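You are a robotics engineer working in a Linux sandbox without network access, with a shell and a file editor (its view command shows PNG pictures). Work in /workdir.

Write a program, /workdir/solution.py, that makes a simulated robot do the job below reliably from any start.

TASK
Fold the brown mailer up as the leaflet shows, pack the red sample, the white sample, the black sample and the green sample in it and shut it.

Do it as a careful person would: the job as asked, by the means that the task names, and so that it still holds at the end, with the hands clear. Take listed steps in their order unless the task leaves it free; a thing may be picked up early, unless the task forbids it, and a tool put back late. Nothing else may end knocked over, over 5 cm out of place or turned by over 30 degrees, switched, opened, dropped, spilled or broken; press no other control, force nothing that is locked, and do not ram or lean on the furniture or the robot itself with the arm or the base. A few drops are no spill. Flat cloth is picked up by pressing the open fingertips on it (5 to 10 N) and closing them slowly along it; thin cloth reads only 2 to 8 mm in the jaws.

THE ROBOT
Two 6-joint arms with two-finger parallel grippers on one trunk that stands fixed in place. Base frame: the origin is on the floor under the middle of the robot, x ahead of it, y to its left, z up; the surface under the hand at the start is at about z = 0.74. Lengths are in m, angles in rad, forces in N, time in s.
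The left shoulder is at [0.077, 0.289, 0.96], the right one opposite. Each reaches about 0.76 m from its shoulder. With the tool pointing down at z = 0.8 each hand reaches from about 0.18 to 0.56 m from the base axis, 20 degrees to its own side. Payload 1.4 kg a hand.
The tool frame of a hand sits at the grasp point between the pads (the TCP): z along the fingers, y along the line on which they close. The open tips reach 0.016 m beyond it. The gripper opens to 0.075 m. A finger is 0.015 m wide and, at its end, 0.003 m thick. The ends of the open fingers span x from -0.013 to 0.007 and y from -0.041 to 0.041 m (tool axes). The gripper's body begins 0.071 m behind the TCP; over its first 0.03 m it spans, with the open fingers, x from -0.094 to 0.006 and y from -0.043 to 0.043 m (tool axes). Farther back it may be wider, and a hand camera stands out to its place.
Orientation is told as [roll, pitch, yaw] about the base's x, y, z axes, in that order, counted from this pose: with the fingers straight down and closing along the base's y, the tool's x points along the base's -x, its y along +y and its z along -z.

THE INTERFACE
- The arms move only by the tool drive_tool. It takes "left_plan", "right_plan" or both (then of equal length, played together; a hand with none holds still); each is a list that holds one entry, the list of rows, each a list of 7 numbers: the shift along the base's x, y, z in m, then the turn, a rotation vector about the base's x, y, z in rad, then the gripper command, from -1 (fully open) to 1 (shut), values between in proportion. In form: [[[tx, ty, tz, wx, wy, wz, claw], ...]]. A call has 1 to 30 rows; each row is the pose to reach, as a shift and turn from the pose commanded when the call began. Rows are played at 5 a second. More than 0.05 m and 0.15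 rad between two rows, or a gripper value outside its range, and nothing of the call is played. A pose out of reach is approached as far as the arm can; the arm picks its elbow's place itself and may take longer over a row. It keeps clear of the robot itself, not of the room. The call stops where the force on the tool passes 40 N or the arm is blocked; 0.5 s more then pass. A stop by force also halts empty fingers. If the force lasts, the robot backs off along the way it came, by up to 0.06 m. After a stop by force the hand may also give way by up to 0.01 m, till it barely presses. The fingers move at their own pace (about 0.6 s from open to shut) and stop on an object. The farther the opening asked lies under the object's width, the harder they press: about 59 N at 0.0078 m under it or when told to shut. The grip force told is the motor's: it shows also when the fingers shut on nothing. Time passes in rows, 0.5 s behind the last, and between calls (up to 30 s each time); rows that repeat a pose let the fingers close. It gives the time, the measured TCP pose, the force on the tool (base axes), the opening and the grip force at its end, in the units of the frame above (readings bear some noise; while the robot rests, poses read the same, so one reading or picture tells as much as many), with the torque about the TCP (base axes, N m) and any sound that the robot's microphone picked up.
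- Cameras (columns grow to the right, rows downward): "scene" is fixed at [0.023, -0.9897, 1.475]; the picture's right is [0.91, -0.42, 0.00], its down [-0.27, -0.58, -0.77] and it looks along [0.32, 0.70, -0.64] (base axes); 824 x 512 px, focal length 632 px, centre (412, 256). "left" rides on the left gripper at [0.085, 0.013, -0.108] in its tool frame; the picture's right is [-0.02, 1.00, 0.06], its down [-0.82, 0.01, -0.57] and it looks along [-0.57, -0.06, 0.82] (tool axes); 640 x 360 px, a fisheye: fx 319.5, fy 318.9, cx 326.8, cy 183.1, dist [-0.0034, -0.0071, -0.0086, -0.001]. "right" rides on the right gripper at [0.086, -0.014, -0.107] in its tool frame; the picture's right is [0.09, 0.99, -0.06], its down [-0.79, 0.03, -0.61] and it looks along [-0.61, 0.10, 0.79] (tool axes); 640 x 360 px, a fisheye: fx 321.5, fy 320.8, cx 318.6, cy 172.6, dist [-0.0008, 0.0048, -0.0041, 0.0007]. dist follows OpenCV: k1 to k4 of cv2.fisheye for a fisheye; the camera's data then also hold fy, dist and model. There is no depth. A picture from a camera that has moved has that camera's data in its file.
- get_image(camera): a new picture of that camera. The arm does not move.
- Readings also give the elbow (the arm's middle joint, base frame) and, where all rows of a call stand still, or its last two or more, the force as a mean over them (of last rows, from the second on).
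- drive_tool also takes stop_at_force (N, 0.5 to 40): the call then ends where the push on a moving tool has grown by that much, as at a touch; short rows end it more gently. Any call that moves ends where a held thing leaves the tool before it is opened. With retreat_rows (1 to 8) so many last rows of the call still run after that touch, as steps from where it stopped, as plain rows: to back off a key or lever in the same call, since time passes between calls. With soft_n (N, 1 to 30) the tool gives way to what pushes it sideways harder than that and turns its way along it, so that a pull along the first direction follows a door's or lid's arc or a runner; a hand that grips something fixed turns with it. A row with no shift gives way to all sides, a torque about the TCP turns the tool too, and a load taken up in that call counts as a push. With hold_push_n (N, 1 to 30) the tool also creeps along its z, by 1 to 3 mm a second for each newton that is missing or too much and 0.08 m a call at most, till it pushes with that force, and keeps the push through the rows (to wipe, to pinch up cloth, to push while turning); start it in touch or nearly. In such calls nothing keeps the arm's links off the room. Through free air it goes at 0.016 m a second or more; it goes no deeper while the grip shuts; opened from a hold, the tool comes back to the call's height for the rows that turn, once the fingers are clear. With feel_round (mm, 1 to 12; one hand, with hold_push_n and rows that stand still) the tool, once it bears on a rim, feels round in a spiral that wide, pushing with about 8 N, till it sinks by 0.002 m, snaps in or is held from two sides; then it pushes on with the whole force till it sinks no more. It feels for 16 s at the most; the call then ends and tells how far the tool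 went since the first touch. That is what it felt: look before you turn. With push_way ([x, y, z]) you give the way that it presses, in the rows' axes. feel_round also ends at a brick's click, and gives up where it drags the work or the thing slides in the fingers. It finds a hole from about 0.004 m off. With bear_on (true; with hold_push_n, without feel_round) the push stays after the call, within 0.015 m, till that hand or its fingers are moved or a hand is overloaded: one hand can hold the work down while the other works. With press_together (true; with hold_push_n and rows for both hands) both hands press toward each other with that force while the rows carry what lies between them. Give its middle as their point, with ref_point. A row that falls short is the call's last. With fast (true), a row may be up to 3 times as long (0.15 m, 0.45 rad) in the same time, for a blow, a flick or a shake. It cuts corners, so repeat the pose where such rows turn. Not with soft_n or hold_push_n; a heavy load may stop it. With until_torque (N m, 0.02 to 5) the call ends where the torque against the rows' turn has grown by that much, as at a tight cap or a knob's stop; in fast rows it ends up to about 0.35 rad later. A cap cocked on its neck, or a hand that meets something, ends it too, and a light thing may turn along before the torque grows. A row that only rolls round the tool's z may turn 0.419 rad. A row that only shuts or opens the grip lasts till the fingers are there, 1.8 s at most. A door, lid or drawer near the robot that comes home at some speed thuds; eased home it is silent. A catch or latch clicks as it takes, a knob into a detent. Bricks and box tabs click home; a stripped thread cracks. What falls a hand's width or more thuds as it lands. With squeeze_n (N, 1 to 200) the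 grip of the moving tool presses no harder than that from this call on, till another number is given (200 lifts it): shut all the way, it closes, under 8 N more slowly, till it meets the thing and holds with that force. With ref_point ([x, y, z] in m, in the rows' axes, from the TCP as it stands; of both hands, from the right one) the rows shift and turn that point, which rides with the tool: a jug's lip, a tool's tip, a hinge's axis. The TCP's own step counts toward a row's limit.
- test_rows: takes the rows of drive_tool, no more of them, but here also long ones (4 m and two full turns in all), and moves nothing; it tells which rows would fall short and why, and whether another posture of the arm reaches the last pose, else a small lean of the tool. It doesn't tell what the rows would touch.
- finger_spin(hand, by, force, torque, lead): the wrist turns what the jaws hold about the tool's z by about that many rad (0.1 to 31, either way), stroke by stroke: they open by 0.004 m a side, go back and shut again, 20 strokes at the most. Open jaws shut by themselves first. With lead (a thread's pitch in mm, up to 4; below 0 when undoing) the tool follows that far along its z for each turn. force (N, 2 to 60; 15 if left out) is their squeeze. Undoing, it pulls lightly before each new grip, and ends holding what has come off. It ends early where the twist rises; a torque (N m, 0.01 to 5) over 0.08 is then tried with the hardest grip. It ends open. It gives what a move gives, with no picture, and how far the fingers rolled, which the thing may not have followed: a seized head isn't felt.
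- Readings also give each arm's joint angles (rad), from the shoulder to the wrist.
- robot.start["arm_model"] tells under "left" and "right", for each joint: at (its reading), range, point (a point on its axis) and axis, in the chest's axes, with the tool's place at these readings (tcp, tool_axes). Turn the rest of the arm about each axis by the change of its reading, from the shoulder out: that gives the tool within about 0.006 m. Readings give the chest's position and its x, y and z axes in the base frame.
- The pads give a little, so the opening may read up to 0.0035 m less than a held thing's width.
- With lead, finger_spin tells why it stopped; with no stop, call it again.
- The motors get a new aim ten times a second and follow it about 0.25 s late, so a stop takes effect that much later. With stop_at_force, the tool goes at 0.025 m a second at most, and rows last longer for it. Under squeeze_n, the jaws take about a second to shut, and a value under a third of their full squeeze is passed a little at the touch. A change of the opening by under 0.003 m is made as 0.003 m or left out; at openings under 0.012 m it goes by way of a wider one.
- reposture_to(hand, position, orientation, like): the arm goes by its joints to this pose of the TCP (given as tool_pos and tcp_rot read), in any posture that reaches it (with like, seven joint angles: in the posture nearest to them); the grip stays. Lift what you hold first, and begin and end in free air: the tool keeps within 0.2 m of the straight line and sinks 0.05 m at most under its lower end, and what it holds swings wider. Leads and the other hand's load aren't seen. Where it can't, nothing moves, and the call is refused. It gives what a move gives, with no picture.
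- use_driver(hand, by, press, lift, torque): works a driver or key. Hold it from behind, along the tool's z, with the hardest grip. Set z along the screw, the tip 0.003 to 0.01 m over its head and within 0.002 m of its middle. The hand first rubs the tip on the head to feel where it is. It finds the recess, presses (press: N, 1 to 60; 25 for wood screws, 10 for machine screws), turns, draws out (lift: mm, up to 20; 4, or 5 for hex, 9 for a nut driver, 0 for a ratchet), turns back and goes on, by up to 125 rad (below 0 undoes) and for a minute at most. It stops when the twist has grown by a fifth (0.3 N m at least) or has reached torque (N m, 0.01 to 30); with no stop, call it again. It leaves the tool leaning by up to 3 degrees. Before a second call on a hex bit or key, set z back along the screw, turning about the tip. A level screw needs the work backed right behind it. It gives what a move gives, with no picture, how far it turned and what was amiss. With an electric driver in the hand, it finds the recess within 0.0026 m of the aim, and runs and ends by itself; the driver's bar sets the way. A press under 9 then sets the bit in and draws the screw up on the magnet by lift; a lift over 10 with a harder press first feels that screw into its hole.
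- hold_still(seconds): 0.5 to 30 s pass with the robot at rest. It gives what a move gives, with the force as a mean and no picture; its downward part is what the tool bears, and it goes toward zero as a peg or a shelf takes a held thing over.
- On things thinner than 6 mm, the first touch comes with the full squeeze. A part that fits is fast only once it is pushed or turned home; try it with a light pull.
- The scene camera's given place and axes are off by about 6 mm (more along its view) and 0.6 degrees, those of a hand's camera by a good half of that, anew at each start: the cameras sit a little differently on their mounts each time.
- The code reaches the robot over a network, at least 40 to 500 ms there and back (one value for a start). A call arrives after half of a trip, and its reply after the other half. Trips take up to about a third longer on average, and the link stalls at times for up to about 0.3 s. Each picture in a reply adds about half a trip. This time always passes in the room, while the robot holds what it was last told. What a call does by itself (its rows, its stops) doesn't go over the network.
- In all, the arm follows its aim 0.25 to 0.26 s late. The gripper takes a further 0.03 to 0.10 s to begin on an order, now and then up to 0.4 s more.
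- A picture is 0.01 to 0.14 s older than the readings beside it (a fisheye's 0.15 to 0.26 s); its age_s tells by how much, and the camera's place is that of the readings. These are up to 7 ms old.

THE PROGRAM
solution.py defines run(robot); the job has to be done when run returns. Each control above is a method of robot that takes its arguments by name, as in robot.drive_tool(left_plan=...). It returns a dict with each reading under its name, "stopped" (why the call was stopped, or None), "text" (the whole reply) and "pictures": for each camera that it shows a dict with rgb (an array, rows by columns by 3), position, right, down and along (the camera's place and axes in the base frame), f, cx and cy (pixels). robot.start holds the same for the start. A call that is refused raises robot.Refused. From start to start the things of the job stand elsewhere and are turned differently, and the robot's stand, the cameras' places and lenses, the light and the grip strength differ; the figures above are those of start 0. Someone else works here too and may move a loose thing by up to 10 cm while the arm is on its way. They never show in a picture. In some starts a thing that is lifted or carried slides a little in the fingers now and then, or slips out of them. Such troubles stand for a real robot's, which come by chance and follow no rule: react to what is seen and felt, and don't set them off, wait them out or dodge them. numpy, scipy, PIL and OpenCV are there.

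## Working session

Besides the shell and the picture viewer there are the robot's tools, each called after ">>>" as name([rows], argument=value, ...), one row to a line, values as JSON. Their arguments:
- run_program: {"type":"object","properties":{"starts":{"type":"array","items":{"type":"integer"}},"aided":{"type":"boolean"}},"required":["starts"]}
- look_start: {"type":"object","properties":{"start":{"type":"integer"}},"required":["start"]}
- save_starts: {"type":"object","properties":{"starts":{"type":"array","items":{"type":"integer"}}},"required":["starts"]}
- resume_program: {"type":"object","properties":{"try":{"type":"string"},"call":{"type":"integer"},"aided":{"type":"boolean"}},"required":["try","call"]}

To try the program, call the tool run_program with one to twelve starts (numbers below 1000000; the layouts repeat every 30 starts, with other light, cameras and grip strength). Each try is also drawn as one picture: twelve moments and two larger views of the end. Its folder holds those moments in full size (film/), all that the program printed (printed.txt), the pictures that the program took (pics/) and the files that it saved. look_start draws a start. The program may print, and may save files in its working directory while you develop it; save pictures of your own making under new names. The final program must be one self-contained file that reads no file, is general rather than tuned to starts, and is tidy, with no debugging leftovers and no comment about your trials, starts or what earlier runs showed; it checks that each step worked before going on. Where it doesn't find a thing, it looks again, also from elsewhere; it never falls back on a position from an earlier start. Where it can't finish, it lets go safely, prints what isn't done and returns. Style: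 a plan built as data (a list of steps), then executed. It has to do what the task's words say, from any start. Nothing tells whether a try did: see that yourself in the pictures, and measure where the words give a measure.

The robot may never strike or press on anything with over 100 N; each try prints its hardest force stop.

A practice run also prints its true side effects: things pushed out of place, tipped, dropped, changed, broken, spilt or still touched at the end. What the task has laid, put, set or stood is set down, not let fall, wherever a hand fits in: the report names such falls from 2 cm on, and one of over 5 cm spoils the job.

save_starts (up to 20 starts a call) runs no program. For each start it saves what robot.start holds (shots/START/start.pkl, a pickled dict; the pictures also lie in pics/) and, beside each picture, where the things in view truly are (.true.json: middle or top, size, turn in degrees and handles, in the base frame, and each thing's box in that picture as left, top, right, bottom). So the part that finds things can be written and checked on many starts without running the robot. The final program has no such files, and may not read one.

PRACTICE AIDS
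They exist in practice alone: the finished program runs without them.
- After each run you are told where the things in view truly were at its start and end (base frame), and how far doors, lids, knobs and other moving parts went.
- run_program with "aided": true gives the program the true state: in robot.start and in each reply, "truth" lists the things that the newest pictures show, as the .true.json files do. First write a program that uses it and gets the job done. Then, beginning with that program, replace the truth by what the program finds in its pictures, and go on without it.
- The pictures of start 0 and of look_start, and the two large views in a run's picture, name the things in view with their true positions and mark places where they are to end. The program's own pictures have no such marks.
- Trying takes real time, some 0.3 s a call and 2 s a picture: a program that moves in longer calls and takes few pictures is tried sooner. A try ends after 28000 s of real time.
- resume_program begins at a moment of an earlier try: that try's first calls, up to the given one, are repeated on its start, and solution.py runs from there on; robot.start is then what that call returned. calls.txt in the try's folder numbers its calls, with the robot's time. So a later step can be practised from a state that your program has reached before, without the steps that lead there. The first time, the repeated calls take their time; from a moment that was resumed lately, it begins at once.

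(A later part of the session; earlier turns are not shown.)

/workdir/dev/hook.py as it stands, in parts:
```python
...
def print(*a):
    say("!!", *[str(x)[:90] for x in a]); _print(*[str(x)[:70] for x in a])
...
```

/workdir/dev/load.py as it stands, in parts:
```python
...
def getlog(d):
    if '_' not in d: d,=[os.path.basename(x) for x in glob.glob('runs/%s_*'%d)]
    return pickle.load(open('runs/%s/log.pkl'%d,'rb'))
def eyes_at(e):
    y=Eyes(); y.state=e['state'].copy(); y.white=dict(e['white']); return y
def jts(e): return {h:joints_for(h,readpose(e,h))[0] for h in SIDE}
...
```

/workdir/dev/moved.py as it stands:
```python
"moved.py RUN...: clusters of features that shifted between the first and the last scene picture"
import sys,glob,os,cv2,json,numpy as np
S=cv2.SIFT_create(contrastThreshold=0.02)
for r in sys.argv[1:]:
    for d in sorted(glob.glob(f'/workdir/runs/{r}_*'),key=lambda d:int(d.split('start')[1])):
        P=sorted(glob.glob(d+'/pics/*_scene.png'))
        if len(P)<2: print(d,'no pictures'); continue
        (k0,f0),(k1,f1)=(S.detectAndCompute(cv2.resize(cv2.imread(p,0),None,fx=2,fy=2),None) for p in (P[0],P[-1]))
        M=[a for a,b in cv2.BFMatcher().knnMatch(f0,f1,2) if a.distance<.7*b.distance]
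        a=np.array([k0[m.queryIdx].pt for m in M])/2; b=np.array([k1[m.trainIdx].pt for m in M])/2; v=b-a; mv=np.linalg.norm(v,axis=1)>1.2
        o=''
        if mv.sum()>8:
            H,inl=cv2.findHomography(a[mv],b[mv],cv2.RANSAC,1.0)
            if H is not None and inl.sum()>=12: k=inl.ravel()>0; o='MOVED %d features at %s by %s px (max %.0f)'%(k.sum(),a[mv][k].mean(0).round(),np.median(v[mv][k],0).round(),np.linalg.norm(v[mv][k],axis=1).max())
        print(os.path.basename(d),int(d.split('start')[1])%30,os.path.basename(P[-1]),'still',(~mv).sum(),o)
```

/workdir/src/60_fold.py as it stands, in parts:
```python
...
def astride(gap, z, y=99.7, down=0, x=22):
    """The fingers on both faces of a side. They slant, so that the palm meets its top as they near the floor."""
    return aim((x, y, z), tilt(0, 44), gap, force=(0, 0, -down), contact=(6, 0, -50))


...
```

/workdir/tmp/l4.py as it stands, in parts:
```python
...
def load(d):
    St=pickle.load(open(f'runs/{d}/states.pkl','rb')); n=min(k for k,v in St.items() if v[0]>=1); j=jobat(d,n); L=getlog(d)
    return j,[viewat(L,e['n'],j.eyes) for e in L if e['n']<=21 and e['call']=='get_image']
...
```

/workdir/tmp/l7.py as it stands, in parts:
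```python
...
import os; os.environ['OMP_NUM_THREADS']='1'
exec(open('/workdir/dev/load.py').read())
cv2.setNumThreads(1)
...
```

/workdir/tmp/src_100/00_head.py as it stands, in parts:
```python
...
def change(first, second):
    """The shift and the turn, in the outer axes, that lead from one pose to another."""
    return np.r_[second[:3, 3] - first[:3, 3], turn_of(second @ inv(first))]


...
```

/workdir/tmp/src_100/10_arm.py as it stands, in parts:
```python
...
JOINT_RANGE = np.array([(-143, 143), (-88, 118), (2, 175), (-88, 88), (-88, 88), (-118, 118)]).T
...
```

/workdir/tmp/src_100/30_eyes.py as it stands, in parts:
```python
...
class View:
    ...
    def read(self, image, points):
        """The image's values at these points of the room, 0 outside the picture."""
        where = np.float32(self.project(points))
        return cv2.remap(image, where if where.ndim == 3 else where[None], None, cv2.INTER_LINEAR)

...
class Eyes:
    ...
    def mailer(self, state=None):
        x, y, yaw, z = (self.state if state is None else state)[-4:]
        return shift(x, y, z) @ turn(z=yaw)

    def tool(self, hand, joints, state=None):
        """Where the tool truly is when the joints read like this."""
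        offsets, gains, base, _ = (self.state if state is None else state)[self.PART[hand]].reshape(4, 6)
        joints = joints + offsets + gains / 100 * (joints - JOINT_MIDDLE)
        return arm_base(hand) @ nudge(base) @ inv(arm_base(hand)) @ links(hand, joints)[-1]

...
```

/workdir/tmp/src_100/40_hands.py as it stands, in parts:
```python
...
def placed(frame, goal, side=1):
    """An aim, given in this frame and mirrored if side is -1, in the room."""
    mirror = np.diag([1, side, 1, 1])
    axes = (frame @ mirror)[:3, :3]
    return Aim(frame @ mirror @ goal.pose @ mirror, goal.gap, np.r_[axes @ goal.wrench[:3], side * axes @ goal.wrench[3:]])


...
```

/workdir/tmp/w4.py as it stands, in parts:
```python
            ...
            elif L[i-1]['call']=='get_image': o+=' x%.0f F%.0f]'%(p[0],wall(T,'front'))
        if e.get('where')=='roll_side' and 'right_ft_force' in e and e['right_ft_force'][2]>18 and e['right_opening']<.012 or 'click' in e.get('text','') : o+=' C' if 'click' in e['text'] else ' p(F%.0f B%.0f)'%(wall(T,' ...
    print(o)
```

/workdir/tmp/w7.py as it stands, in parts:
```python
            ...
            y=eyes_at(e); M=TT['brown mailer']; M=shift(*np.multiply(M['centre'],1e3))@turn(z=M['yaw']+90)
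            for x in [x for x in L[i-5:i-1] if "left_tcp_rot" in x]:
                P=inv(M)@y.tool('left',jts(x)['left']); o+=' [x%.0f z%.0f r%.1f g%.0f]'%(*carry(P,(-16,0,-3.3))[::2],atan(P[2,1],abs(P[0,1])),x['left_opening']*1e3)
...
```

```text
truly, at the start (base frame, m): brown mailer middle [0.407, 0.196, 0.741], turned -177.0 degrees; red sample middle [0.487, -0.194, 0.749], turned 51.0 degrees; brown mailer inside top [0.407, 0.192, 0.743], turned -177.0 degrees; white sample middle [0.37, 0.424, 0.749], turned -84.0 degrees; black sample middle [0.296, -0.168, 0.749], turned 29.0 degrees; green sample middle [0.489, 0.443, 0.749], turned 62.0 degrees; brown mailer right lid wing middle [0.3, 0.0, 0.741], turned to 0.0 degrees (shut 90.0, open 0.0); brown mailer front wall middle [0.403, 0.291, 0.741], turned to 0.0 degrees (shut 90.0, open 0.0); brown mailer right back ear middle [0.283, 0.096, 0.741], turned to 0.0 degrees (shut 90.0, open 0.0); brown mailer right front ear middle [0.274, 0.284, 0.741], turned to -0.0 degrees (shut 90.0, open 0.0); brown mailer lid middle [0.416, 0.006, 0.741], turned to 0.0 degrees (shut 90.0, open 0.0); brown mailer tuck flap middle [0.42, -0.084, 0.741], turned to -0.0 degrees (shut 90.0, open 0.0); brown mailer back wall middle [0.411, 0.1, 0.741], turned to -0.0 degrees (shut 90.0, open 0.0); brown mailer left front ear middle [0.531, 0.296, 0.741], turned to -0.0 degrees (shut 90.0, open 0.0); brown mailer right outer wall middle [0.272, 0.19, 0.741], turned to -0.0 degrees (shut 90.0, open 0.0); brown mailer right wall top middle [0.237, 0.188, 0.741], turned to 0.0 degrees (shut 90.0, open 0.0)
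truly, at the end (base frame, m): brown mailer right wall top middle [0.387, -0.096, 0.804], turned to 89.1 degrees (shut 90.0, open 0.0); brown mailer left wall top middle [0.385, 0.104, 0.804], turned to 88.5 degrees (shut 90.0, open 0.0); brown mailer right lid wing middle [0.387, -0.088, 0.778], turned to 91.7 degrees (shut 90.0, open 0.0); brown mailer left lid wing middle [0.385, 0.095, 0.778], turned to 91.6 degrees (shut 90.0, open 0.0); brown mailer right outer wall middle [0.387, -0.1, 0.773], turned to 89.6 degrees (shut 90.0, open 0.0); brown mailer left outer wall middle [0.385, 0.107, 0.773], turned to 89.6 degrees (shut 90.0, open 0.0); brown mailer right inner wall middle [0.387, -0.093, 0.773], turned to 90.2 degrees (shut 90.0, open 0.0); brown mailer left inner wall middle [0.385, 0.1, 0.773], turned to 90.9 degrees (shut 90.0, open 0.0); brown mailer lid middle [0.387, 0.004, 0.802], turned to 90.9 degrees (shut 90.0, open 0.0); brown mailer front wall middle [0.322, 0.003, 0.773], turned to 89.2 degrees (shut 90.0, open 0.0); brown mailer tuck flap middle [0.325, 0.003, 0.772], turned to 88.7 degrees (shut 90.0, open 0.0); brown mailer back wall middle [0.45, 0.004, 0.773], turned to 91.2 degrees (shut 90.0, open 0.0); white spirit bottle middle [0.439, -0.428, 0.863], turned -147.0 degrees; leaflet middle [0.67, -0.368, 0.872], turned -86.0 degrees
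truly, parts that move: brown mailer right lid wing turns from 90 (shut) to 0 (open) degrees: 0 at the start, 0 to 172 on the way, 91.7 at the end; brown mailer front wall turns from 90 (shut) to 0 (open) degrees: 0 at the start, 0 to 91.7 on the way, 89.2 at the end; brown mailer right back ear turns from 90 (shut) to 0 (open) degrees: 0 at the start, 0 to 90.8 on the way, 89.6 at the end; brown mailer right front ear turns from 90 (shut) to 0 (open) degrees: -0 at the start, -0 to 90.7 on the way, 89.6 at the end; brown mailer lid turns from 90 (shut) to 0 (open) degrees: 0 at the start, -1.3 to 90.9 on the way, 90.9 at the end; brown mailer tuck flap turns from 90 (shut) to 0 (open) degrees: -0 at the start, -0 to 107.9 on the way, 88.7 at the end; brown mailer back wall turns from 90 (shut) to 0 (open) degrees: -0 at the start, -0 to 91.2 on the way, 91.2 at the end; brown mailer left front ear turns from 90 (shut) to 0 (open) degrees: -0 at the start, -0 to 96.3 on the way, 89.6 at the end
pack the black sample: the black sample is not in the fingers
The mailer is folded, packed and shut.

start 163: the program ran to its end; ended at 795 s after 347 calls; force stops 0; side effects: none; picture: runs/101_start163/film.png
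truly, at the start (base frame, m): brown mailer middle [0.447, -0.005, 0.736], turned -65.0 degrees; red sample middle [0.551, 0.313, 0.744], turned -170.0 degrees; brown mailer inside top [0.451, -0.003, 0.738], turned -65.0 degrees; white sample middle [0.372, 0.326, 0.744], turned 93.0 degrees; black sample middle [0.528, -0.313, 0.744], turned 147.0 degrees; green sample middle [0.433, -0.364, 0.744], turned 55.0 degrees; brown mailer left front ear middle [0.308, 0.073, 0.736], turned to -0.0 degrees (shut 90.0, open 0.0); brown mailer right front ear middle [0.415, -0.161, 0.736], turned to -0.0 degrees (shut 90.0, open 0.0); brown mailer left outer wall middle [0.391, 0.118, 0.736], turned to 0.0 degrees (shut 90.0, open 0.0); brown mailer left wall top middle [0.377, 0.15, 0.736], turned to 0.0 degrees (shut 90.0, open 0.0); brown mailer left inner wall middle [0.363, 0.181, 0.736], turned to 0.0 degrees (shut 90.0, open 0.0); brown mailer front wall middle [0.361, -0.044, 0.736], turned to 0.0 degrees (shut 90.0, open 0.0); brown mailer right outer wall middle [0.503, -0.127, 0.736], turned to 0.0 degrees (shut 90.0, open 0.0); brown mailer right wall top middle [0.518, -0.159, 0.736], turned to 0.0 degrees (shut 90.0, open 0.0); brown mailer right inner wall middle [0.532, -0.19, 0.736], turned to 0.0 degrees (shut 90.0, open 0.0); brown mailer left back ear middle [0.48, 0.152, 0.736], turned to 0.0 degrees (shut 90.0, open 0.0)
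truly, at the end (base frame, m): brown mailer left wall top middle [0.384, 0.096, 0.8], turned to 89.6 degrees (shut 90.0, open 0.0); brown mailer right wall top middle [0.387, -0.104, 0.8], turned to 88.2 degrees (shut 90.0, open 0.0); brown mailer left lid wing middle [0.384, 0.087, 0.774], turned to 91.9 degrees (shut 90.0, open 0.0); brown mailer right lid wing middle [0.387, -0.096, 0.774], turned to 91.5 degrees (shut 90.0, open 0.0); brown mailer left outer wall middle [0.384, 0.099, 0.768], turned to 89.6 degrees (shut 90.0, open 0.0); brown mailer right outer wall middle [0.387, -0.108, 0.768], turned to 89.6 degrees (shut 90.0, open 0.0); brown mailer left inner wall middle [0.384, 0.092, 0.769], turned to 89.8 degrees (shut 90.0, open 0.0); brown mailer right inner wall middle [0.387, -0.101, 0.769], turned to 91.2 degrees (shut 90.0, open 0.0); brown mailer lid middle [0.386, -0.004, 0.797], turned to 90.9 degrees (shut 90.0, open 0.0); brown mailer front wall middle [0.321, -0.005, 0.768], turned to 89.2 degrees (shut 90.0, open 0.0); brown mailer tuck flap middle [0.324, -0.005, 0.767], turned to 88.7 degrees (shut 90.0, open 0.0); brown mailer back wall middle [0.449, -0.003, 0.768], turned to 91.2 degrees (shut 90.0, open 0.0); white spirit bottle middle [0.354, 0.516, 0.858], turned 0.0 degrees
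truly, parts that move: brown mailer left front ear turns from 90 (shut) to 0 (open) degrees: -0 at the start, -0 to 96 on the way, 89.6 at the end; brown mailer right front ear turns from 90 (shut) to 0 (open) degrees: -0 at the start, -0 to 90.7 on the way, 89.6 at the end; brown mailer left outer wall turns from 90 (shut) to 0 (open) degrees: 0 at the start, 0 to 90.4 on the way, 89.6 at the end; brown mailer left wall top turns from 90 (shut) to 0 (open) degrees: 0 at the start, 0 to 97.7 on the way, 89.6 at the end; brown mailer left inner wall turns from 90 (shut) to 0 (open) degrees: 0 at the start, 0 to 110.6 on the way, 89.8 at the end; brown mailer front wall turns from 90 (shut) to 0 (open) degrees: 0 at the start, 0 to 91.5 on the way, 89.2 at the end; brown mailer right outer wall turns from 90 (shut) to 0 (open) degrees: 0 at the start, 0 to 90.3 on the way, 89.6 at the end; brown mailer right wall top turns from 90 (shut) to 0 (open) degrees: 0 at the start, 0 to 97.5 on the way, 88.2 at the end
The mailer is folded, packed and shut.

start 166: the program ran to its end; ended at 628 s after 276 calls; force stops 0; side effects: none; picture: runs/101_start166/film.png
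truly, at the start (base frame, m): brown mailer middle [0.371, 0.135, 0.747], turned -84.0 degrees; red sample middle [0.417, 0.43, 0.754], turned 26.0 degrees; brown mailer inside top [0.375, 0.135, 0.748], turned -84.0 degrees; white sample middle [0.504, -0.138, 0.754], turned -66.0 degrees; black sample middle [0.584, 0.416, 0.754], turned -100.0 degrees; green sample middle [0.381, -0.239, 0.754], turned 178.0 degrees; brown mailer right front ear middle [0.291, -0.003, 0.747], turned to -0.0 degrees (shut 90.0, open 0.0); brown mailer right outer wall middle [0.385, 0.001, 0.747], turned to 0.0 degrees (shut 90.0, open 0.0); brown mailer right wall top middle [0.389, -0.034, 0.747], turned to 0.0 degrees (shut 90.0, open 0.0); brown mailer right inner wall middle [0.393, -0.068, 0.747], turned to 0.0 degrees (shut 90.0, open 0.0); brown mailer front wall middle [0.276, 0.125, 0.747], turned to 0.0 degrees (shut 90.0, open 0.0); brown mailer right back ear middle [0.478, 0.017, 0.747], turned to 0.0 degrees (shut 90.0, open 0.0); brown mailer back wall middle [0.466, 0.145, 0.747], turned to -0.0 degrees (shut 90.0, open 0.0); brown mailer left inner wall middle [0.349, 0.338, 0.747], turned to 0.0 degrees (shut 90.0, open 0.0); brown mailer left front ear middle [0.264, 0.253, 0.747], turned to -0.0 degrees (shut 90.0, open 0.0); wood stain tin middle [0.567, 0.63, 0.804], turned 79.0 degrees
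truly, at the end (base frame, m): brown mailer middle [0.396, 0.077, 0.747], turned -83.0 degrees; red sample middle [0.461, 0.434, 0.754], turned 26.0 degrees; brown mailer inside top [0.4, 0.077, 0.748], turned -83.0 degrees; white sample middle [0.519, -0.239, 0.754], turned 14.0 degrees; black sample middle [0.584, 0.416, 0.754], turned -100.0 degrees; green sample middle [0.37, -0.313, 0.754], turned -142.0 degrees; brown mailer left front ear middle [0.325, 0.169, 0.788], turned to 90.3 degrees (shut 90.0, open 0.0); brown mailer left inner wall middle [0.372, 0.277, 0.761], turned to 7.2 degrees (shut 90.0, open 0.0); brown mailer left wall top middle [0.375, 0.245, 0.748], turned to 15.9 degrees (shut 90.0, open 0.0); glue bottle middle [0.383, -0.425, 0.833], turned -26.0 degrees; brown mailer left outer wall middle [0.38, 0.211, 0.747], turned to 0.2 degrees (shut 90.0, open 0.0); brown mailer left back ear middle [0.447, 0.186, 0.789], turned to 86.6 degrees (shut 90.0, open 0.0); brown mailer front wall middle [0.314, 0.067, 0.772], turned to 53.4 degrees (shut 90.0, open 0.0); brown mailer right wall top middle [0.413, -0.065, 0.799], turned to 39.0 degrees (shut 90.0, open 0.0); brown mailer left lid wing middle [0.533, 0.21, 0.838], turned to 0.0 degrees (shut 90.0, open 0.0); brown mailer right front ear middle [0.35, -0.03, 0.788], turned to 89.2 degrees (shut 90.0, open 0.0)
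truly, parts that move: brown mailer right front ear turns from 90 (shut) to 0 (open) degrees: -0 at the start, -0 to 90.7 on the way, 89.2 at the end; brown mailer right outer wall turns from 90 (shut) to 0 (open) degrees: 0 at the start, 0 to 90 on the way, 50.5 at the end; brown mailer right wall top turns from 90 (shut) to 0 (open) degrees: 0 at the start, -0.2 to 77 on the way, 39 at the end; brown mailer right inner wall turns from 90 (shut) to 0 (open) degrees: 0 at the start, 0 to 111.7 on the way, 64.5 at the end; brown mailer front wall turns from 90 (shut) to 0 (open) degrees: 0 at the start, 0 to 92.1 on the way, 53.4 at the end; brown mailer right back ear turns from 90 (shut) to 0 (open) degrees: 0 at the start, 0 to 91 on the way, 89.2 at the end; brown mailer back wall turns from 90 (shut) to 0 (open) degrees: -0 at the start, -0 to 91.7 on the way, 46.6 at the end; brown mailer left inner wall turns from 90 (shut) to 0 (open) degrees: 0 at the start, 0 to 23.9 on the way, 7.2 at the end
fold the right back ear: it does not look done
stand the walls up and lock the right side: the tabs of the right side
stand the walls up and lock the right side: the right side has sprung 
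stand the walls up and lock the right side: the right side has sprung 
stand the walls up and lock the right side: the right side has sprung 
stand the walls up and lock the right side: the right side has sprung 
stand the walls up and lock the right side: the right side has sprung 
stand the walls up and lock the right side: the right side has sprung 
stand the walls up and lock the right side: the right side has sprung 
Not done: stand the walls up and lock the right side; lock the left side; set th

start 167: the program ran to its end; ended at 703 s after 335 calls; force stops 0; side effects: none; picture: runs/101_start167/film.png
truly, at the start (base frame, m): brown mailer middle [0.441, -0.012, 0.734], turned -63.0 degrees; red sample middle [0.422, 0.407, 0.742], turned 148.0 degrees; brown mailer inside top [0.444, -0.01, 0.736], turned -63.0 degrees; white sample middle [0.416, -0.38, 0.742], turned -139.0 degrees; black sample middle [0.603, -0.263, 0.742], turned 141.0 degrees; green sample middle [0.517, 0.302, 0.742], turned -174.0 degrees; brown mailer left wall top middle [0.363, 0.14, 0.734], turned to 0.0 degrees (shut 90.0, open 0.0); brown mailer left inner wall middle [0.348, 0.17, 0.734], turned to 0.0 degrees (shut 90.0, open 0.0); brown mailer left front ear middle [0.298, 0.06, 0.734], turned to -0.0 degrees (shut 90.0, open 0.0); brown mailer left outer wall middle [0.379, 0.109, 0.734], turned to 0.0 degrees (shut 90.0, open 0.0); brown mailer left back ear middle [0.466, 0.146, 0.734], turned to 0.0 degrees (shut 90.0, open 0.0); brown mailer front wall middle [0.356, -0.055, 0.734], turned to 0.0 degrees (shut 90.0, open 0.0); brown mailer right front ear middle [0.415, -0.169, 0.734], turned to -0.0 degrees (shut 90.0, open 0.0);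 brown mailer back wall middle [0.526, 0.032, 0.734], turned to -0.0 degrees (shut 90.0, open 0.0); brown mailer left lid wing middle [0.558, 0.178, 0.734], turned to 0.0 degrees (shut 90.0, open 0.0); brown mailer right outer wall middle [0.502, -0.132, 0.734], turned to 0.0 degrees (shut 90.0, open 0.0)
truly, at the end (base frame, m): brown mailer left wall top middle [0.383, 0.095, 0.797], turned to 89.4 degrees (shut 90.0, open 0.0); brown mailer right wall top middle [0.382, -0.106, 0.797], turned to 89.1 degrees (shut 90.0, open 0.0); brown mailer left lid wing middle [0.383, 0.086, 0.772], turned to 91.3 degrees (shut 90.0, open 0.0); brown mailer right lid wing middle [0.382, -0.097, 0.772], turned to 91.8 degrees (shut 90.0, open 0.0); brown mailer left outer wall middle [0.383, 0.098, 0.766], turned to 89.6 degrees (shut 90.0, open 0.0); brown mailer left inner wall middle [0.383, 0.091, 0.766], turned to 89.9 degrees (shut 90.0, open 0.0); brown mailer right outer wall middle [0.382, -0.109, 0.766], turned to 89.6 degrees (shut 90.0, open 0.0); brown mailer right inner wall middle [0.382, -0.102, 0.766], turned to 90.2 degrees (shut 90.0, open 0.0); brown mailer lid middle [0.382, -0.005, 0.795], turned to 90.9 degrees (shut 90.0, open 0.0); brown mailer front wall middle [0.318, -0.005, 0.766], turned to 89.2 degrees (shut 90.0, open 0.0); brown mailer tuck flap middle [0.321, -0.005, 0.765], turned to 88.7 degrees (shut 90.0, open 0.0); brown mailer back wall middle [0.446, -0.006, 0.766], turned to 91.2 degrees (shut 90.0, open 0.0)
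truly, parts that move: brown mailer left wall top turns from 90 (shut) to 0 (open) degrees: 0 at the start, 0 to 98.2 on the way, 89.4 at the end; brown mailer left inner wall turns from 90 (shut) to 0 (open) degrees: 0 at the start, 0 to 110 on the way, 89.9 at the end; brown mailer left front ear turns from 90 (shut) to 0 (open) degrees: -0 at the start, -0 to 92.4 on the way, 89.6 at the end; brown mailer left outer wall turns from 90 (shut) to 0 (open) degrees: 0 at the start, 0 to 90.4 on the way, 89.6 at the end; brown mailer left back ear turns from 90 (shut) to 0 (open) degrees: 0 at the start, 0 to 92.8 on the way, 89.6 at the end; brown mailer front wall turns from 90 (shut) to 0 (open) degrees: 0 at the start, 0 to 91.7 on the way, 89.2 at the end; brown mailer right front ear turns from 90 (shut) to 0 (open) degrees: -0 at the start, -0 to 91 on the way, 89.6 at the end; brown mailer back wall turns from 90 (shut) to 0 (open) degrees: -0 at the start, -0 to 91.2 on the way, 91.2 at the end
The mailer is folded, packed and shut.
```

```bash
cd /workdir && cat src/70_lid.py; grep -v "^#.* [0-9] " runs/101_start153/out.txt | cut -c1-200; python dev/moved.py 101
```

```text
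# ---------------------------------------------------------------- shutting the lid

LID_HINGE, LID = shift(64, 0, 63.2), 124.3
TUCK_AT, FORK = 40, 62
ABOVE_LID = aim((-20, 110, 190), tilt(20, 8, -70), WIDEST)


def at_lid(before, y, up, inward, gap, forward=0, front_finger=False, force=(0, 0, 0), torque=0):
    """The hand coming from the side at the upright lid, its jaws closing across the lid."""
    return aim(carry(LID_HINGE, (-before, y, up)), tilt(inward, forward, 90), gap,
               (2, front_finger * (gap / 2 + 1.5), 15), force, (0, torque, 0))


def on_lid(gap=0, y=77, down=0, torque=0):
    return at_lid(0, y, 70, 65, gap, force=(0, 0, -down), torque=torque)


def on_flap(angle, gap=0, reach=28, y=52, down=0, torque=0):
    return at_lid(reach * sin(angle), y, LID + reach * cos(angle), 55, gap, angle, force=(0, 0, -down),
                  torque=down * reach * sin(angle) - torque)


def over_wing(before, gap=WIDEST):
    return at_lid(before, 120, 135, 50, gap)


def behind_wing(angle, radius, gap, off=3, push=0):
    return at_lid(radius * sin(angle) - off * cos(angle), 92 + radius * cos(angle) + off * sin(angle), 68,
                  np.interp(angle, (30, 110), (48, 60)), gap, 0, True, (-push * cos(angle), -push * sin(angle), 0))


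def fold_wing(job, hand):
    """Push a wing round and pinch it against the lid for a moment, so that it springs back to square."""
    at = behind_wing
    job.go(hand, [over_wing(0, 16), over_wing(-27, 16), at(0, 44, 16, 18)])
    job.go(hand, [at(0, 44, 26), at(10, 44, 40, push=2.5), at(30, 44, 60, push=2.5), at(50, 44, 75, push=2.5)], speed=60)
    job.go(hand, [at(70, 44, 70, push=3), at(90, 44, 60, push=3), at(105, 42, 50, push=3), at(120, 42, 40, push=1.5),
                  at(135, 42, 33), at(150, 40, 23)], speed=60)
    job.go(hand, [at(180, 35, 0, 1.5)], wait=0.6)
    pinched = job.hands.gap(hand)
    job.go(hand, [at(150, 40, 26), at(120, 42, 46), at(95, 42, 60), at(60, 60, 75)])
    need(3.5 < pinched < 14, f"the {hand} wing was not folded over")
    job.folds[f"{hand} wing"] = 92


def crease_lid(job):
    berth_box(job, 3)
    job.visit(over_wing(70))
    job.go("left", [over_wing(0, 60), on_lid(60, 95), on_lid(60)], wait=0.2)
    job.go("left", [on_lid()], wait=0.6)
    job.holds_card("left", "lid")
    job.go("left", [on_lid(down=6)])
    fold_wing(job, "right")
    job.go("right", [on_flap(0, 60, 35, 120), on_flap(0, 60), on_flap(0, 60), on_flap(0)], wait=0.6)
    job.holds_card("right", "flap")
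    job.go("right", [on_flap(angle, torque=200) for angle in (15, 35, 55, 75, 84)], [on_lid(down=6, torque=200)], wait=3)
    job.go("right", [on_flap(65, torque=100), on_flap(44)], [on_lid(down=6)])
    job.folds["flap"] = 44
    job.go("right", [on_flap(44, down=6)], [on_lid(), on_lid(40), on_lid(40), on_lid(50, 100)])
    fold_wing(job, "left")
    job.go("right", [on_flap(44), on_flap(44, 50), on_flap(44, 50), on_flap(44, 50, 35, 120), over_wing(90)], [over_wing(90)])


def lid_creased(job):
    views = job.inspect()
    job.gauge(views, "lid", -20, 40, 2)
    job.gauge(views, "flap", 0, 90)
    return all([job.gauge(views, f"{hand} wing", 0, 120, 6) > 60 for hand in SIDE])


def on_rim(rise, out=0, down=0):
    return aim((-28, 100 + out, 64.5 + rise), tilt(55, 0, 90), 50, (-2, 0, 16), (0, 0, -down))


def tucking(lid, flap, forward, bend=0, close=0, off=2):
    """The front fingertip on the flap, with the force that gives the torques bend at the flap and close at the lid."""
    frame = LID_HINGE @ turn(y=-lid) @ shift(z=LID) @ turn(y=-flap)
    across = bend / TUCK_AT
    along = (close - across * (TUCK_AT + LID * cos(flap))) / (LID * sin(flap))
    return aim(carry(frame, (off, 0, TUCK_AT)), tilt(26, forward, -90), FORK, (4, -FORK / 2 - 1, 16),
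               frame[:3, :3] @ (-across, 0, along))


def pressing(lid, forward, push, gap=WIDEST, off=2):
    """The rear fingertip on the middle of the lid."""
    frame = LID_HINGE @ turn(y=-lid)
    return aim(carry(frame, (off, 0, LID / 2)), tilt(26, forward, -90), gap, (4, gap / 2 + 1, 16),
               frame[:3, :3] @ (-push, 0, 0))


def forking(lid, bend, push=3.7):
    """The front fingertip on the bent flap and the rear one on the lid, each pushing square on its panel."""
    front = tucking(lid, 112, lid - 51, bend, -bend / 6)
    return front._replace(wrench=front.wrench + pressing(lid, lid - 51, push, FORK).wrench)


def tuck_flap(job):
    """Lead the lid down by its flap and bend that on the way, so that it comes down behind the front wall."""
    job.go("left", [on_rim(70, 22), on_rim(25, 18), on_rim(12), on_rim(6), on_rim(2), on_rim(0), on_rim(0, down=15)])
    need(job.hands.shortfall("left")[2] < 15, "the fingers have slipped off the rim")
    job.visit(aim((-20, 110, 265), tilt(20, 15, -45), WIDEST), hands=["right"])
    lid, flap = job.folds["lid"], job.folds["flap"]
    job.go("right", [tucking(lid, flap, 8, off=30), tucking(lid, flap, 8, off=12)])
    job.go("right", [tucking(lid + (48 - lid) * down, flap + (110 - flap) * bent, *rest) for down, bent, *rest in (
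        (0, 0, 8), (0.29, 0.06, 6, 60, 190), (0.46, 0.33, 3, 120, 200), (0.62, 0.55, 0, 170, 200),
        (0.81, 0.77, 0, 185, 200), (1, 1, 2, 200, 200))], speed=50)
    for bend in (225, 265, 305, 350):
        job.go("right", [forking(54, bend)], speed=50)
        if job.hands.shortfall("right") @ job.eyes.mailer()[:3, :3] @ (cos(14), 0, -sin(14)) < 2:
            break
    else:
        raise Trouble("the flap does not bend")
    job.go("right", [forking(62, bend), forking(73, bend, 4.5)], speed=50)
    job.go("right", [pressing(76, 14, 4.5), pressing(80, 6, 5), pressing(85, 0, 5)], speed=50)
    job.go("right", [pressing(90, -4, 6)], [on_rim(0), on_rim(15, 20), on_rim(60, 25)], speed=80)


def shut_lid(job):
    if job.folds["flap"] < 88:
        tuck_flap(job)
    else:
        job.visit(ABOVE_LID, hands=["right"])
        job.go("right", [pressing(job.folds["lid"], 0, 0, off=off) for off in (50, 20, 2)] + [pressing(90, -4, 6)], speed=50)
    job.go("right", [pressing(90, -4, 14)], speed=50, wait=8)
    job.go("right", [pressing(90, -4, 0), pressing(90, 0, 0, off=80), ABOVE_LID])


def lid_is_shut(job):
    tucked = [{"lid": lid, "flap": np.interp(lid, (64, 78, 91), (102, 99, 89))} for lid in range(64, 93, 2)]
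    untucked = [{"lid": lid, "flap": flap} for lid, flap in grid(range(0, 67, 6), range(30, 81, 10))]
    job.inspect(tucked + untucked)
    return job.folds["lid"] > 85


   #125 heard: click, click
#132 306s 10 stand the walls up and l | [391 -23  -5 735] err[ 0.2 -1.7 -0.   2. ] rO90 rT90 rI89
   #138 heard: click, click
#145 336s 11 lock the left side | [391 -23  -5 735] err[ 1.1 -0.8  0.4  2. ] lO90 lT90 lI89
!! pack the white sample: it does not look done
#286 578s 17 set the box straight for | [388  -1  -1 735] err[ 0.5 -1.5  0.5  2. ]
   gauge right wing 18 true 92.1
!! fold the wings and the flap: it does not look done
   gauge right wing 18 true 92.1
!! fold the wings and the flap: the lid is not in the fingers
   gauge right wing 18 true 92.0
!! fold the wings and the flap: the lid is not in the fingers
   gauge right wing 18 true 91.9
!! fold the wings and the flap: the lid is not in the fingers
   gauge right wing 18 true 88.7
!! fold the wings and the flap: the lid is not in the fingers
   gauge right wing 18 true 88.7
!! fold the wings and the flap: the lid is not in the fingers
   gauge right wing 18 true 88.7
!! fold the wings and the flap: the lid is not in the fingers
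   gauge right wing 18 true 88.7
!! fold the wings and the flap: the lid is not in the fingers
#422 889s 18 fold the wings and the f | [393  -3  -1 735] err[ 1.3 16.3  2.4  2. ] B91 TK45 lW91 rW89 rI92
!! Not done: fold the wings and the flap; shut the lid
real 1378s cpu 49s
101_start151 1 431_scene.png still 1775 
101_start153 3 445_scene.png still 1619 MOVED 12 features at [218. 159.] by [-10.   2.] px (max 29)
101_start157 7 416_scene.png still 1061 MOVED 16 features at [233. 112.] by [ 1. -0.] px (max 10)
101_start158 8 354_scene.png still 1298 MOVED 13 features at [238. 138.] by [1. 7.] px (max 14)
101_start159 9 463_scene.png still 1172 
101_start160 10 354_scene.png still 1627 MOVED 16 features at [279. 282.] by [-0. -2.] px (max 16)
101_start161 11 392_scene.png still 906 MOVED 14 features at [ 56. 264.] by [-5. -1.] px (max 24)
101_start162 12 453_scene.png still 2324 MOVED 15 features at [458. 285.] by [-11.  18.] px (max 61)
101_start163 13 382_scene.png still 3043 MOVED 14 features at [233. 175.] by [-20.  21.] px (max 31)
101_start166 16 306_scene.png still 1530 MOVED 14 features at [497. 142.] by [ 72. -14.] px (max 74)
101_start167 17 367_scene.png still 1565 MOVED 25 features at [201. 311.] by [-8.  6.] px (max 22)
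101_start171 21 391_scene.png still 583 MOVED 546 features at [647. 280.] by [2. 1.] px (max 4)
```

```bash
cd /workdir && cat runs/101_start166/out.txt | cut -c1-170 | head -22; dev/tr 101_start166 165 215 w | cut -c1-200
```

```text
#21 25s 0 find the mailer and the  | [372 134   6 747] err[ 0.6 -1.   0.2 -0. ]
#54 125s 1 move samples out of the  | [372 134   6 747] err[ 0.6 -1.   0.2 -0. ]
#68 146s 2 slide the mailer between | [395  76   7 747] err[ 0.3 -0.4  0.4 -0. ]
#86 172s 3 look at the mailer close | [396  75   7 747] err[ 0.5 -0.6  0.4 -0.2]
#96 197s 4 fold the left front ear | [396  75   7 747] err[ 0.5 -0.6  0.3 -0.2] lfe90
#102 216s 5 fold the left back ear | [396  75   7 747] err[ 0.5  0.4  0.3 -0.2] lbe90
   gauge left top 22 true 15.9
#108 228s 6 curl the left side | [396  75   7 747] err[ 0.5  0.4  0.3 -0.2] lT16 lI7
#119 255s 7 fold the right front ear | [396  75   7 747] err[ 1.1 -1.2  0.2 -0.2] rfe90
!! fold the right back ear: it does not look done
#143 313s 8 fold the right back ear | [396  78   7 747] err[ 0.1 -0.8 -0.1 -0.2] lbe86 rbe90
   gauge right top 22 true 15.3
#149 326s 9 curl the right side | [396  78   7 747] err[ 0.1 -0.8 -0.1 -0.2] rT15 rI8
!! stand the walls up and lock the right side: the tabs of the right side have not clicked ho
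   fit 0.54 [395.6  78.3   7.1]
   fit 0.54 [395.6  78.3   7.1]
!! stand the walls up and lock the right side: the right side has sprung back half rolled
   fit 0.53 [395.6  78.2   7.1]
   fit 0.53 [395.6  78.2   7.1]
!! stand the walls up and lock the right side: the right side has sprung back half rolled
   fit 0.52 [395.6  78.    7.1]
   fit 0.52 [395.6  78.2   7.1]

165 lift_wall R 490,-16,51 g2  | rbe76 B46
166 crease_wa R 499,-11,60 g30 F5,3,0  | rbe87 B17
167 lift_wall R 509,-10,37 g2  |
168 lift_wall R 471,-19,48 g2  | rbe76 B65
169 crease_wa L 380,86,3 g0 F0,3,19 R 493,-15,68 g30  | rbe87 B29
170 lift_wall R 500,-12,42 g2  |
171 lift_wall R 459,-20,45 g2  | rbe75 B79
172 crease_wa R 485,-15,71 g30  | rbe87 B36
173 lift_wall R 493,-12,41 g2  |
174 lift_wall R 452,-23,38 g2  | M(394,77,747,6,0) rbe74 B87
175 crease_wa R 483,-16,72 g30 F5,3,0  | rbe88 B41
176 lift_wall R 490,-14,47 g2  |
177 lift_wall R 450,-24,44 g2  | rbe75 B89
178 stand_wal L 378,84,3 g0 F0,1,16 R 448,-26,41 g2 F-1,0,12  |
179 stand_wal L 345,172,121 g66  |
180 stand_wal L 347,147,96 g66  |
182 stand_wal L 385,150,60 g66 F-2,-2,16  | lfe94
183 stand_wal L 384,150,59 g63 F-4,0,23 R 448,-25,40 g2 F-4,-1,13  |
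184 stand_wal R 414,-123,130 g0  | F92 B92
186 roll_side R 402,-16,70 g72  | rT72 rI24 rO85 rbe90 rW-3
187 roll_side R 423,-11,11 g34 F-3,0,12  | rI80 rO88 rT77
188 roll_side R 426,-22,12 g8 F-3,-1,7  | rI111 rT69
189 roll_side R 424,-22,10 g9 F-2,-2,18  |
190 roll_side R 424,-20,10 g16 F-2,-2,21  | rI100 rT73
191 roll_side L 383,150,59 g63 F-2,1,22 R 428,-14,13 g22 F1,-1,7  | rI97 rT70
192 roll_side R 430,-21,13 g9 F0,0,4  | M(396,77,747,6,0) rI111
193 roll_side R 428,-22,11 g9 F-1,-1,17  |
194 roll_side R 429,-20,11 g13 F1,0,16  | rI106
195 roll_side R 429,-15,13 g22 F-1,-2,7  |
196 roll_side R 432,-21,14 g8 F1,1,4  | rI112
197 roll_side R 430,-22,11 g9 F2,2,18  |
198 roll_side R 429,-19,10 g14 F-2,-2,21  | rI103
199 roll_side R 430,-14,13 g22 F-1,-1,6  | rI97
200 roll_side R 434,-20,14 g8 F0,0,5  | rI111
201 roll_side R 430,-21,9 g9 F1,1,20  |
202 roll_side R 430,-19,10 g15 F0,-2,21  | rI102
203 roll_side R 432,-13,14 g22 F-1,-1,5  | rI99
204 roll_side L 383,150,59 g62 F-1,-2,20 R 435,-19,14 g8 F1,0,4  | rI112
205 roll_side R 430,-21,10 g9 F3,2,18  |
206 roll_side R 431,-19,10 g15 F1,2,20  | rI101
207 roll_side L 383,150,59 g62 F-1,1,23 R 432,-12,14 g22 F0,-1,5  |
208 roll_side R 402,-25,112 g75  | lbe89 rI67 rT41 rO52
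209 let_go L 385,145,69 g75 F-1,0,4  | lbe92
210 let_go L 375,225,139 g75 R 404,-27,112 g75  | lfe90 lbe87
211 let_go R 351,-30,208 g75  |
212 visit L 262,269,186 g75  | F53
213 visit R 260,-271,184 g75  |
214 visit L 312,192,171 g75 R 342,-53,173 g75  |
```

```bash
cd /workdir && cat src/20_mailer.py | head -60; cat > tmp/c8.py <<'E'
import sys; A_=sys.argv[1:]
exec(open('/workdir/dev/load.py').read())
for d in A_:
    L=getlog(d); TT={}; print(d)
    for i,e in enumerate(L):
        fresh=[t['name'] for t in e.get('truth',[])]
        for t in e.get('truth',[]): TT[t['name']]=t
        if e.get('where')=='roll_side' and e['folds']['right outer']<80 and 'left_tcp_rot' in e:
            g=lambda n:'%5.1f%s'%(TT['brown mailer '+n]['now'],' ' if 'brown mailer '+n in fresh else '?')
            y=eyes_at(e); J=jts(e)['right']; P=inv(y.mailer())@y.tool('right',J); Q=placed(np.eye(4),astride(0,7),-1).pose
            print(e['n'],change(Q,P),'gap %.1f'%(e['right_opening']*1e3),'spare %.0f'%min(*(J-JOINT_RANGE[0]),*(JOINT_RANGE[1]-J)),*[k[0]+g(n) for k,n in (('O','right outer wall'),('T','right wall top'),('I','right inner wall'),('F','front wall'),('B','back wall'),('f','right front ear'),('b','right back ear'))],'click' if 'click' in e['text'] else '')
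E
python tmp/c8.py 101_start166 101_start151 097_start136 090_start106; ls runs/101_start166/film runs/101_start166/pics | tr '\n' ' ' | cut -c1-1500
```

```text
# ---------------------------------------------------------------- the mailer and the samples

CARD = 3
SAMPLE = np.array([62, 42, 18])
COLOURS = ("red", "white", "black", "green")
Panel = namedtuple("Panel", "parent hinge outward corners")


def cut_blank():
    """The panels of the flat blank. Each hangs on its parent by a crease through the point hinge."""
    def whole(half):
        return half + [(x, -y) for x, y in reversed(half)]

    panels = {
        "floor": Panel(None, None, None, whole([(-64, 103.2), (64, 103.2)])),
        "front": Panel("floor", (-64, 0), (-1, 0), whole([(-126.4, 100), (-64, 100)])),
        "back": Panel("floor", (64, 0), (1, 0), whole([(64, 100), (127.2, 100)])),
        "lid": Panel("back", (127.2, 0), (1, 0), whole([(127.2, 92), (251.5, 92)])),
        "flap": Panel("lid", (251.5, 0), (1, 0), whole([(251.5, 88), (293, 87), (303, 83), (308, 72)])),
    }
    for hand, side in SIDE.items():
        for name, parent, corners in (
                ("front ear", "front", [(-124.5, 100), (-121.5, 133), (-110, 159.7), (-67, 159.7), (-66, 100)]),
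                ("back ear", "back", [(66, 100), (67, 159.7), (110, 159.7), (121.5, 133), (124.5, 100)]),
                ("outer", "floor", [(-64.5, 103.2), (-64.5, 166.2), (64.5, 166.2), (64.5, 103.2)]),
                ("top", f"{hand} outer", [(-60.5, 166.2), (-60.5, 173.1), (60.5, 173.1), (60.5, 166.2)]),
                ("inner", f"{hand} top", [(-60.5, 173.1), (-58.5, 233.2), (-45, 233.2), (-45, 236.1), (-22, 236.1),
                                          (-22, 233.2), (22, 233.2), (22, 236.1), (45, 236.1), (45, 233.2),
                                          (58.5, 233.2), (60.5, 173.1)]),
                ("wing", "lid", [(129, 92), (131, 103), (138.5, 114), (148, 124), (163, 135), (182, 145.7),
                                 (226.5, 145.7), (244, 92)])):
            panels[f"{hand} {name}"] = Panel(parent, (0, side * corners[0][1]), (0, side),
                                             [(x, side * y) for x, y in corners])
    return panels


def trace(corners):
    """Points all round a panel, the way its edge runs at each, and their distance from a corner."""
    rows = []
    for a, b in zip(np.array(corners), np.roll(corners, -1, 0)):
        length = norm(b - a)
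        for along in np.linspace(0, length, int(length / 5) + 1, endpoint=False):
            rows.append([*(a + (b - a) * along / length), 0, *((b - a) / length), 0, min(along, length - along)])
    rows = np.array(rows)
    return rows[:, :3], rows[:, 3:6], rows[:, 6]


PANELS = cut_blank()
BODY = ["floor", "front", "back"] + [f"{hand} {part}" for hand in SIDE for part in ("outer", "top")]
EDGES = {name: trace(panel.corners) for name, panel in PANELS.items()}


def panel_poses(folds):
    """Where the folds (panel: angle at its crease) take each panel from its place in the flat blank."""
    poses = {"floor": np.eye(4)}
    for name, (parent, hinge, outward, _) in PANELS.items():
        if parent:
            angle = folds.get(name, 0)
            bend = turn(outward[1] * angle, -outward[0] * angle)
            poses[name] = poses[parent] @ shift(*hinge) @ bend @ shift(-hinge[0], -hinge[1])
101_start166
186 [-23.8   5.6  63.7  -0.2  16.8  -0.3] gap 71.9 spare 60 O 84.6  T 71.8  I 24.3  F 92.1? B 91.7? f 89.4  b 89.8  
187 [-5.8  7.9  2.5 -0.8  1.2  0. ] gap 34.2 spare 62 O 88.3  T 77.0  I 79.8  F 92.1? B 91.3  f 89.5  b 89.5  
188 [-4.5 -3.5  3.8 -0.4  1.2 -0.5] gap 8.4 spare 60 O 90.0  T 69.2  I110.8  F 92.1? B 91.3? f 89.6  b 89.6  
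189 [-6.2 -3.3  1.6 -0.6  1.7 -0.2] gap 9.0 spare 60 O 90.0  T 69.0  I111.0  F 92.1? B 91.3? f 89.6  b 89.6  
190 [-5.7 -0.7  1.8 -0.2  1.3  0.2] gap 16.2 spare 60 O 89.4  T 72.8  I100.1  F 92.1? B 91.3? f 89.6  b 89.6  
191 [-1.6  4.1  4.1  0.   0.3 -0.1] gap 22.3 spare 61 O 89.2  T 70.1  I 97.2  F 92.1? B 91.4  f 89.6  b 89.6  
192 [-0.  -2.4  4.9 -0.3  0.3 -0.4] gap 8.7 spare 60 O 90.0  T 69.1  I111.0  F 92.1? B 91.4? f 89.6  b 89.6  
193 [-1.8 -3.1  2.3 -0.5  0.6 -0.1] gap 8.7 spare 60 O 90.0  T 69.0  I111.0  F 92.1? B 91.4? f 89.6  b 89.6  
194 [-1.5 -1.9  2.5 -0.1  0.6 -0.3] gap 12.8 spare 60 O 89.7  T 69.6  I106.5  F 92.1? B 91.4? f 89.6  b 89.6  
195 [-0.2  3.2  4.5 -0.3  0.1 -0.2] gap 22.0 spare 61 O 89.7  T 69.7  I106.4  F 92.1? B 91.4  f 89.6  b 89.6  
196 [ 1.3 -2.6  5.5 -0.4 -0.2 -0.8] gap 8.4 spare 60 O 90.0  T 68.4  I111.7  F 92.1? B 91.4? f 89.6  b 89.6  
197 [-0.9 -3.6  2.4 -0.5  0.1 -0.6] gap 9.0 spare 60 O 90.0  T 68.4  I111.6  F 92.1? B 91.4? f 89.6  b 89.6  
198 [-1.4 -0.8  1.8  0.2  0.5 -0.1] gap 14.5 spare 60 O 89.6  T 71.4  I102.8  F 92.1? B 91.3  f 89.6  b 89.6  
199 [ 1.   4.5  4.5 -0.3 -0.1 -0.3] gap 22.3 spare 61 O 89.3  T 70.9  I 96.9  F 92.1? B 91.3  f 89.6  b 89.6  
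200 [ 3.3 -1.7  5.5 -0.5 -0.2 -0.7] gap 8.4 spare 61 O 90.0  T 68.8  I111.3  F 91.3  B 91.3? f 89.6  b 89.6  
201 [-0.7 -3.   0.9 -0.9  0.5 -0.5] gap 9.0 spare 60 O 90.0  T 68.9  I111.1  F 91.3  B 91.3? f 89.6  b 89.6  
202 [ 0.1 -0.7  1.3 -0.4  0.2 -0.1] gap 15.1 spare 60 O 89.5  T 71.7  I102.1  F 91.3? B 91.3  f 89.6  b 89.6  
203 [ 3.   4.7  5.   0.2 -0.6 -0.1] gap 21.7 spare 61 O 89.1  T 68.9  I 98.8  F 91.3? B 91.4  f 89.6  b 89.6  
204 [ 4.6 -1.2  5.6 -0.2 -0.6 -0.4] gap 8.4 spare 60 O 90.0  T 68.6  I111.5  F 91.3  B 91.4? f 89.6  b 89.6  
205 [ 0.1 -3.1  1.3 -0.4  0.1 -0.1] gap 9.0 spare 60 O 90.0  T 68.7  I111.3  F 91.3  B 91.4? f 89.6  b 89.6  
206 [ 0.9 -1.1  1.1  0.3 -0.3 -0.3] gap 15.1 spare 59 O 89.4  T 72.3  I101.0  F 91.3? B 91.3  f 89.6  b 89.6  
207 [ 2.5  5.4  5.3  0.3 -0.5 -0.1] gap 21.7 spare 61 O 89.1  T 68.1  I 99.3  F 91.3? B 91.4  f 89.6  b 89.6  
208 [-24.4  -3.2 105.8  -0.2  16.8   0. ] gap 74.8 spare 53 O 51.6  T 40.7  I 66.6  F 91.3? B 91.4? f 89.2  b 89.2  
101_start151
199 [-25.1   8.8  63.3   0.2  16.7   0.2] gap 72.6 spare 62 O 90.3  T 66.5  I 24.3  F 92.1? B 90.2? f 90.0  b 90.1  
200 [-7.2 10.   1.9 -0.5  1.5  0.6] gap 34.8 spare 60 O 88.6  T 86.5  I 70.1  F 92.1? B 90.2? f 89.5  b 89.5  
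201 [-5.6 -0.4  4.1  0.4  1.6  0.7] gap 8.4 spare 58 O 90.1  T 69.4  I110.7  F 92.1? B 90.2? f 89.7  b 89.7  
202 [-6.9 -1.   1.1 -0.3  1.8  0.6] gap 9.2 spare 58 O 89.8  T 80.3  I100.1  F 92.1? B 90.2? f 89.6  b 89.6  click
203 [-6.2  0.6  0.5  0.2  1.7  1.3] gap 13.2 spare 58 O 90.0  T 87.7  I 91.6  F 92.1? B 90.2? f 89.7  b 89.7  
097_start136
161 [-22.6  10.1  64.2   0.3  16.2  -0. ] gap 71.9 spare 61 O 90.2  T 66.1  I 22.9  F 92.1? B 90.8? f 89.8  b 90.4  
162 [-6.1  9.7  1.  -0.6  1.2  0.9] gap 34.3 spare 62 O 89.0  T 97.4  I 59.5  F 92.1? B 91.2  f 89.6  b 89.6  
163 [-5.3 -0.8  3.5  0.6  2.   0.6] gap 8.6 spare 60 O 90.0  T 70.5  I109.6  F 92.1? B 91.2? f 89.6  b 89.6  
164 [-6.5 -1.4  0.7  0.2  2.   0.5] gap 9.2 spare 60 O 89.8  T 76.8  I103.5  F 92.1? B 91.2? f 89.6  b 89.6  
165 [-5.3 -0.4 -0.  -0.1  1.1  0.5] gap 13.3 spare 60 O 90.4  T 89.4  I 89.9  F 92.1? B 91.2? f 90.0  b 90.0  click
090_start106
162 [-24.3   7.4  62.2  -0.2  16.8  -0.2] gap 73.0 spare 60 O 90.4  T 68.8  I 23.1  F 84.4? B 86.1? f 90.2  b 90.1  
163 [-8.8  9.6  0.3 -0.5  1.8  0.9] gap 34.6 spare 61 O 89.3  T 93.2  I 63.4  F 84.4? B 86.1? f 89.5  b 90.1  
164 [-7.7 -1.5  2.4  0.3  2.1  0.5] gap 8.4 spare 60 O 90.0  T 69.5  I110.6  F 84.4? B 86.1? f 89.6  b 89.6  
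165 [-8.8 -2.3  0.2 -0.1  2.1  0.4] gap 9.1 spare 60 O 89.7  T 79.0  I101.3  F 84.4? B 86.1? f 89.5  b 89.6  
166 [-2.5  4.4  2.8 -0.2  0.2  0.2] gap 21.7 spare 61 O 89.6  T 81.4  I 97.9  F 84.4? B 86.1? f 89.5  b 89.5  click
167 [-1.  -1.7  3.2 -0.4  0.2 -0.4] gap 8.4 spare 60 O 90.0  T 82.6  I 97.9  F 84.4? B 86.1? f 89.6  b 89.6  
168 [-2.9 -2.2  0.5 -0.7  0.6 -0.2] gap 9.1 spare 60 O 89.6  T 82.6  I 97.7  F 84.4? B 86.1? f 89.5  b 89.5  
runs/101_start166/film: 00_0s.png 01_58s.png 02_95s.png 03_136s.png 04_179s.png 05_229s.png 06_288s.png 07_346s.png 08_481s.png 09_536s.png 10_583s.png 11_628s.png  runs/101_start166/pics: 000_left.json 000_left.png 000_right.json 000_right.png 000_scene.json 000_scene.png 004_left.json 004_left.png 005_right.json 005_right.png 007_scene.json 007_scene.png 009_left.json 009_left.png 010_right.json 010_right.png 013_left.json 013_left.png 014_right.json 014_right.png 016_left.json 016_left.png 017_right.json 017_right.png 020_left.json 020_left.png 021_right.json 021_right.png 023_left.json 023_left.png 025_right.json 025_right.png 029_left.json 029_left.png 039_left.json 039_left.png 044_right.json 044_right.png 053_right.json 053_right.png 058_right.json 058_right.png 067_right.json 067_right.png 075_left.json 075_left.png 076_right.json 076_right.png 077_scene.json 077_scene.png 083_left.json 083_left.png 084_right.json 084_right.png 085_scene.json 085_scene.png 087_left.json 087_left.png 088_right.json 088_right.png 091_left.json 091_left.png 092_right.json 092_right.png 094_left.json 094_left.png 095_right.json 095_right.png 097_left.json 097_left.png 099_right.json 099_right.png 101_left.json 101_left.png 102_right.json 102_right.png 105_left.json 105_left.png 106_right.json 106_right.png 109_left.json 109_left.png 110_scene.json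 110_scene.png 116_left.json 116_left.png 117_scene.json 117_scene.png 123_left.json 123_left.png 124_scene.json 124_scene.png 130_left.json 130
```

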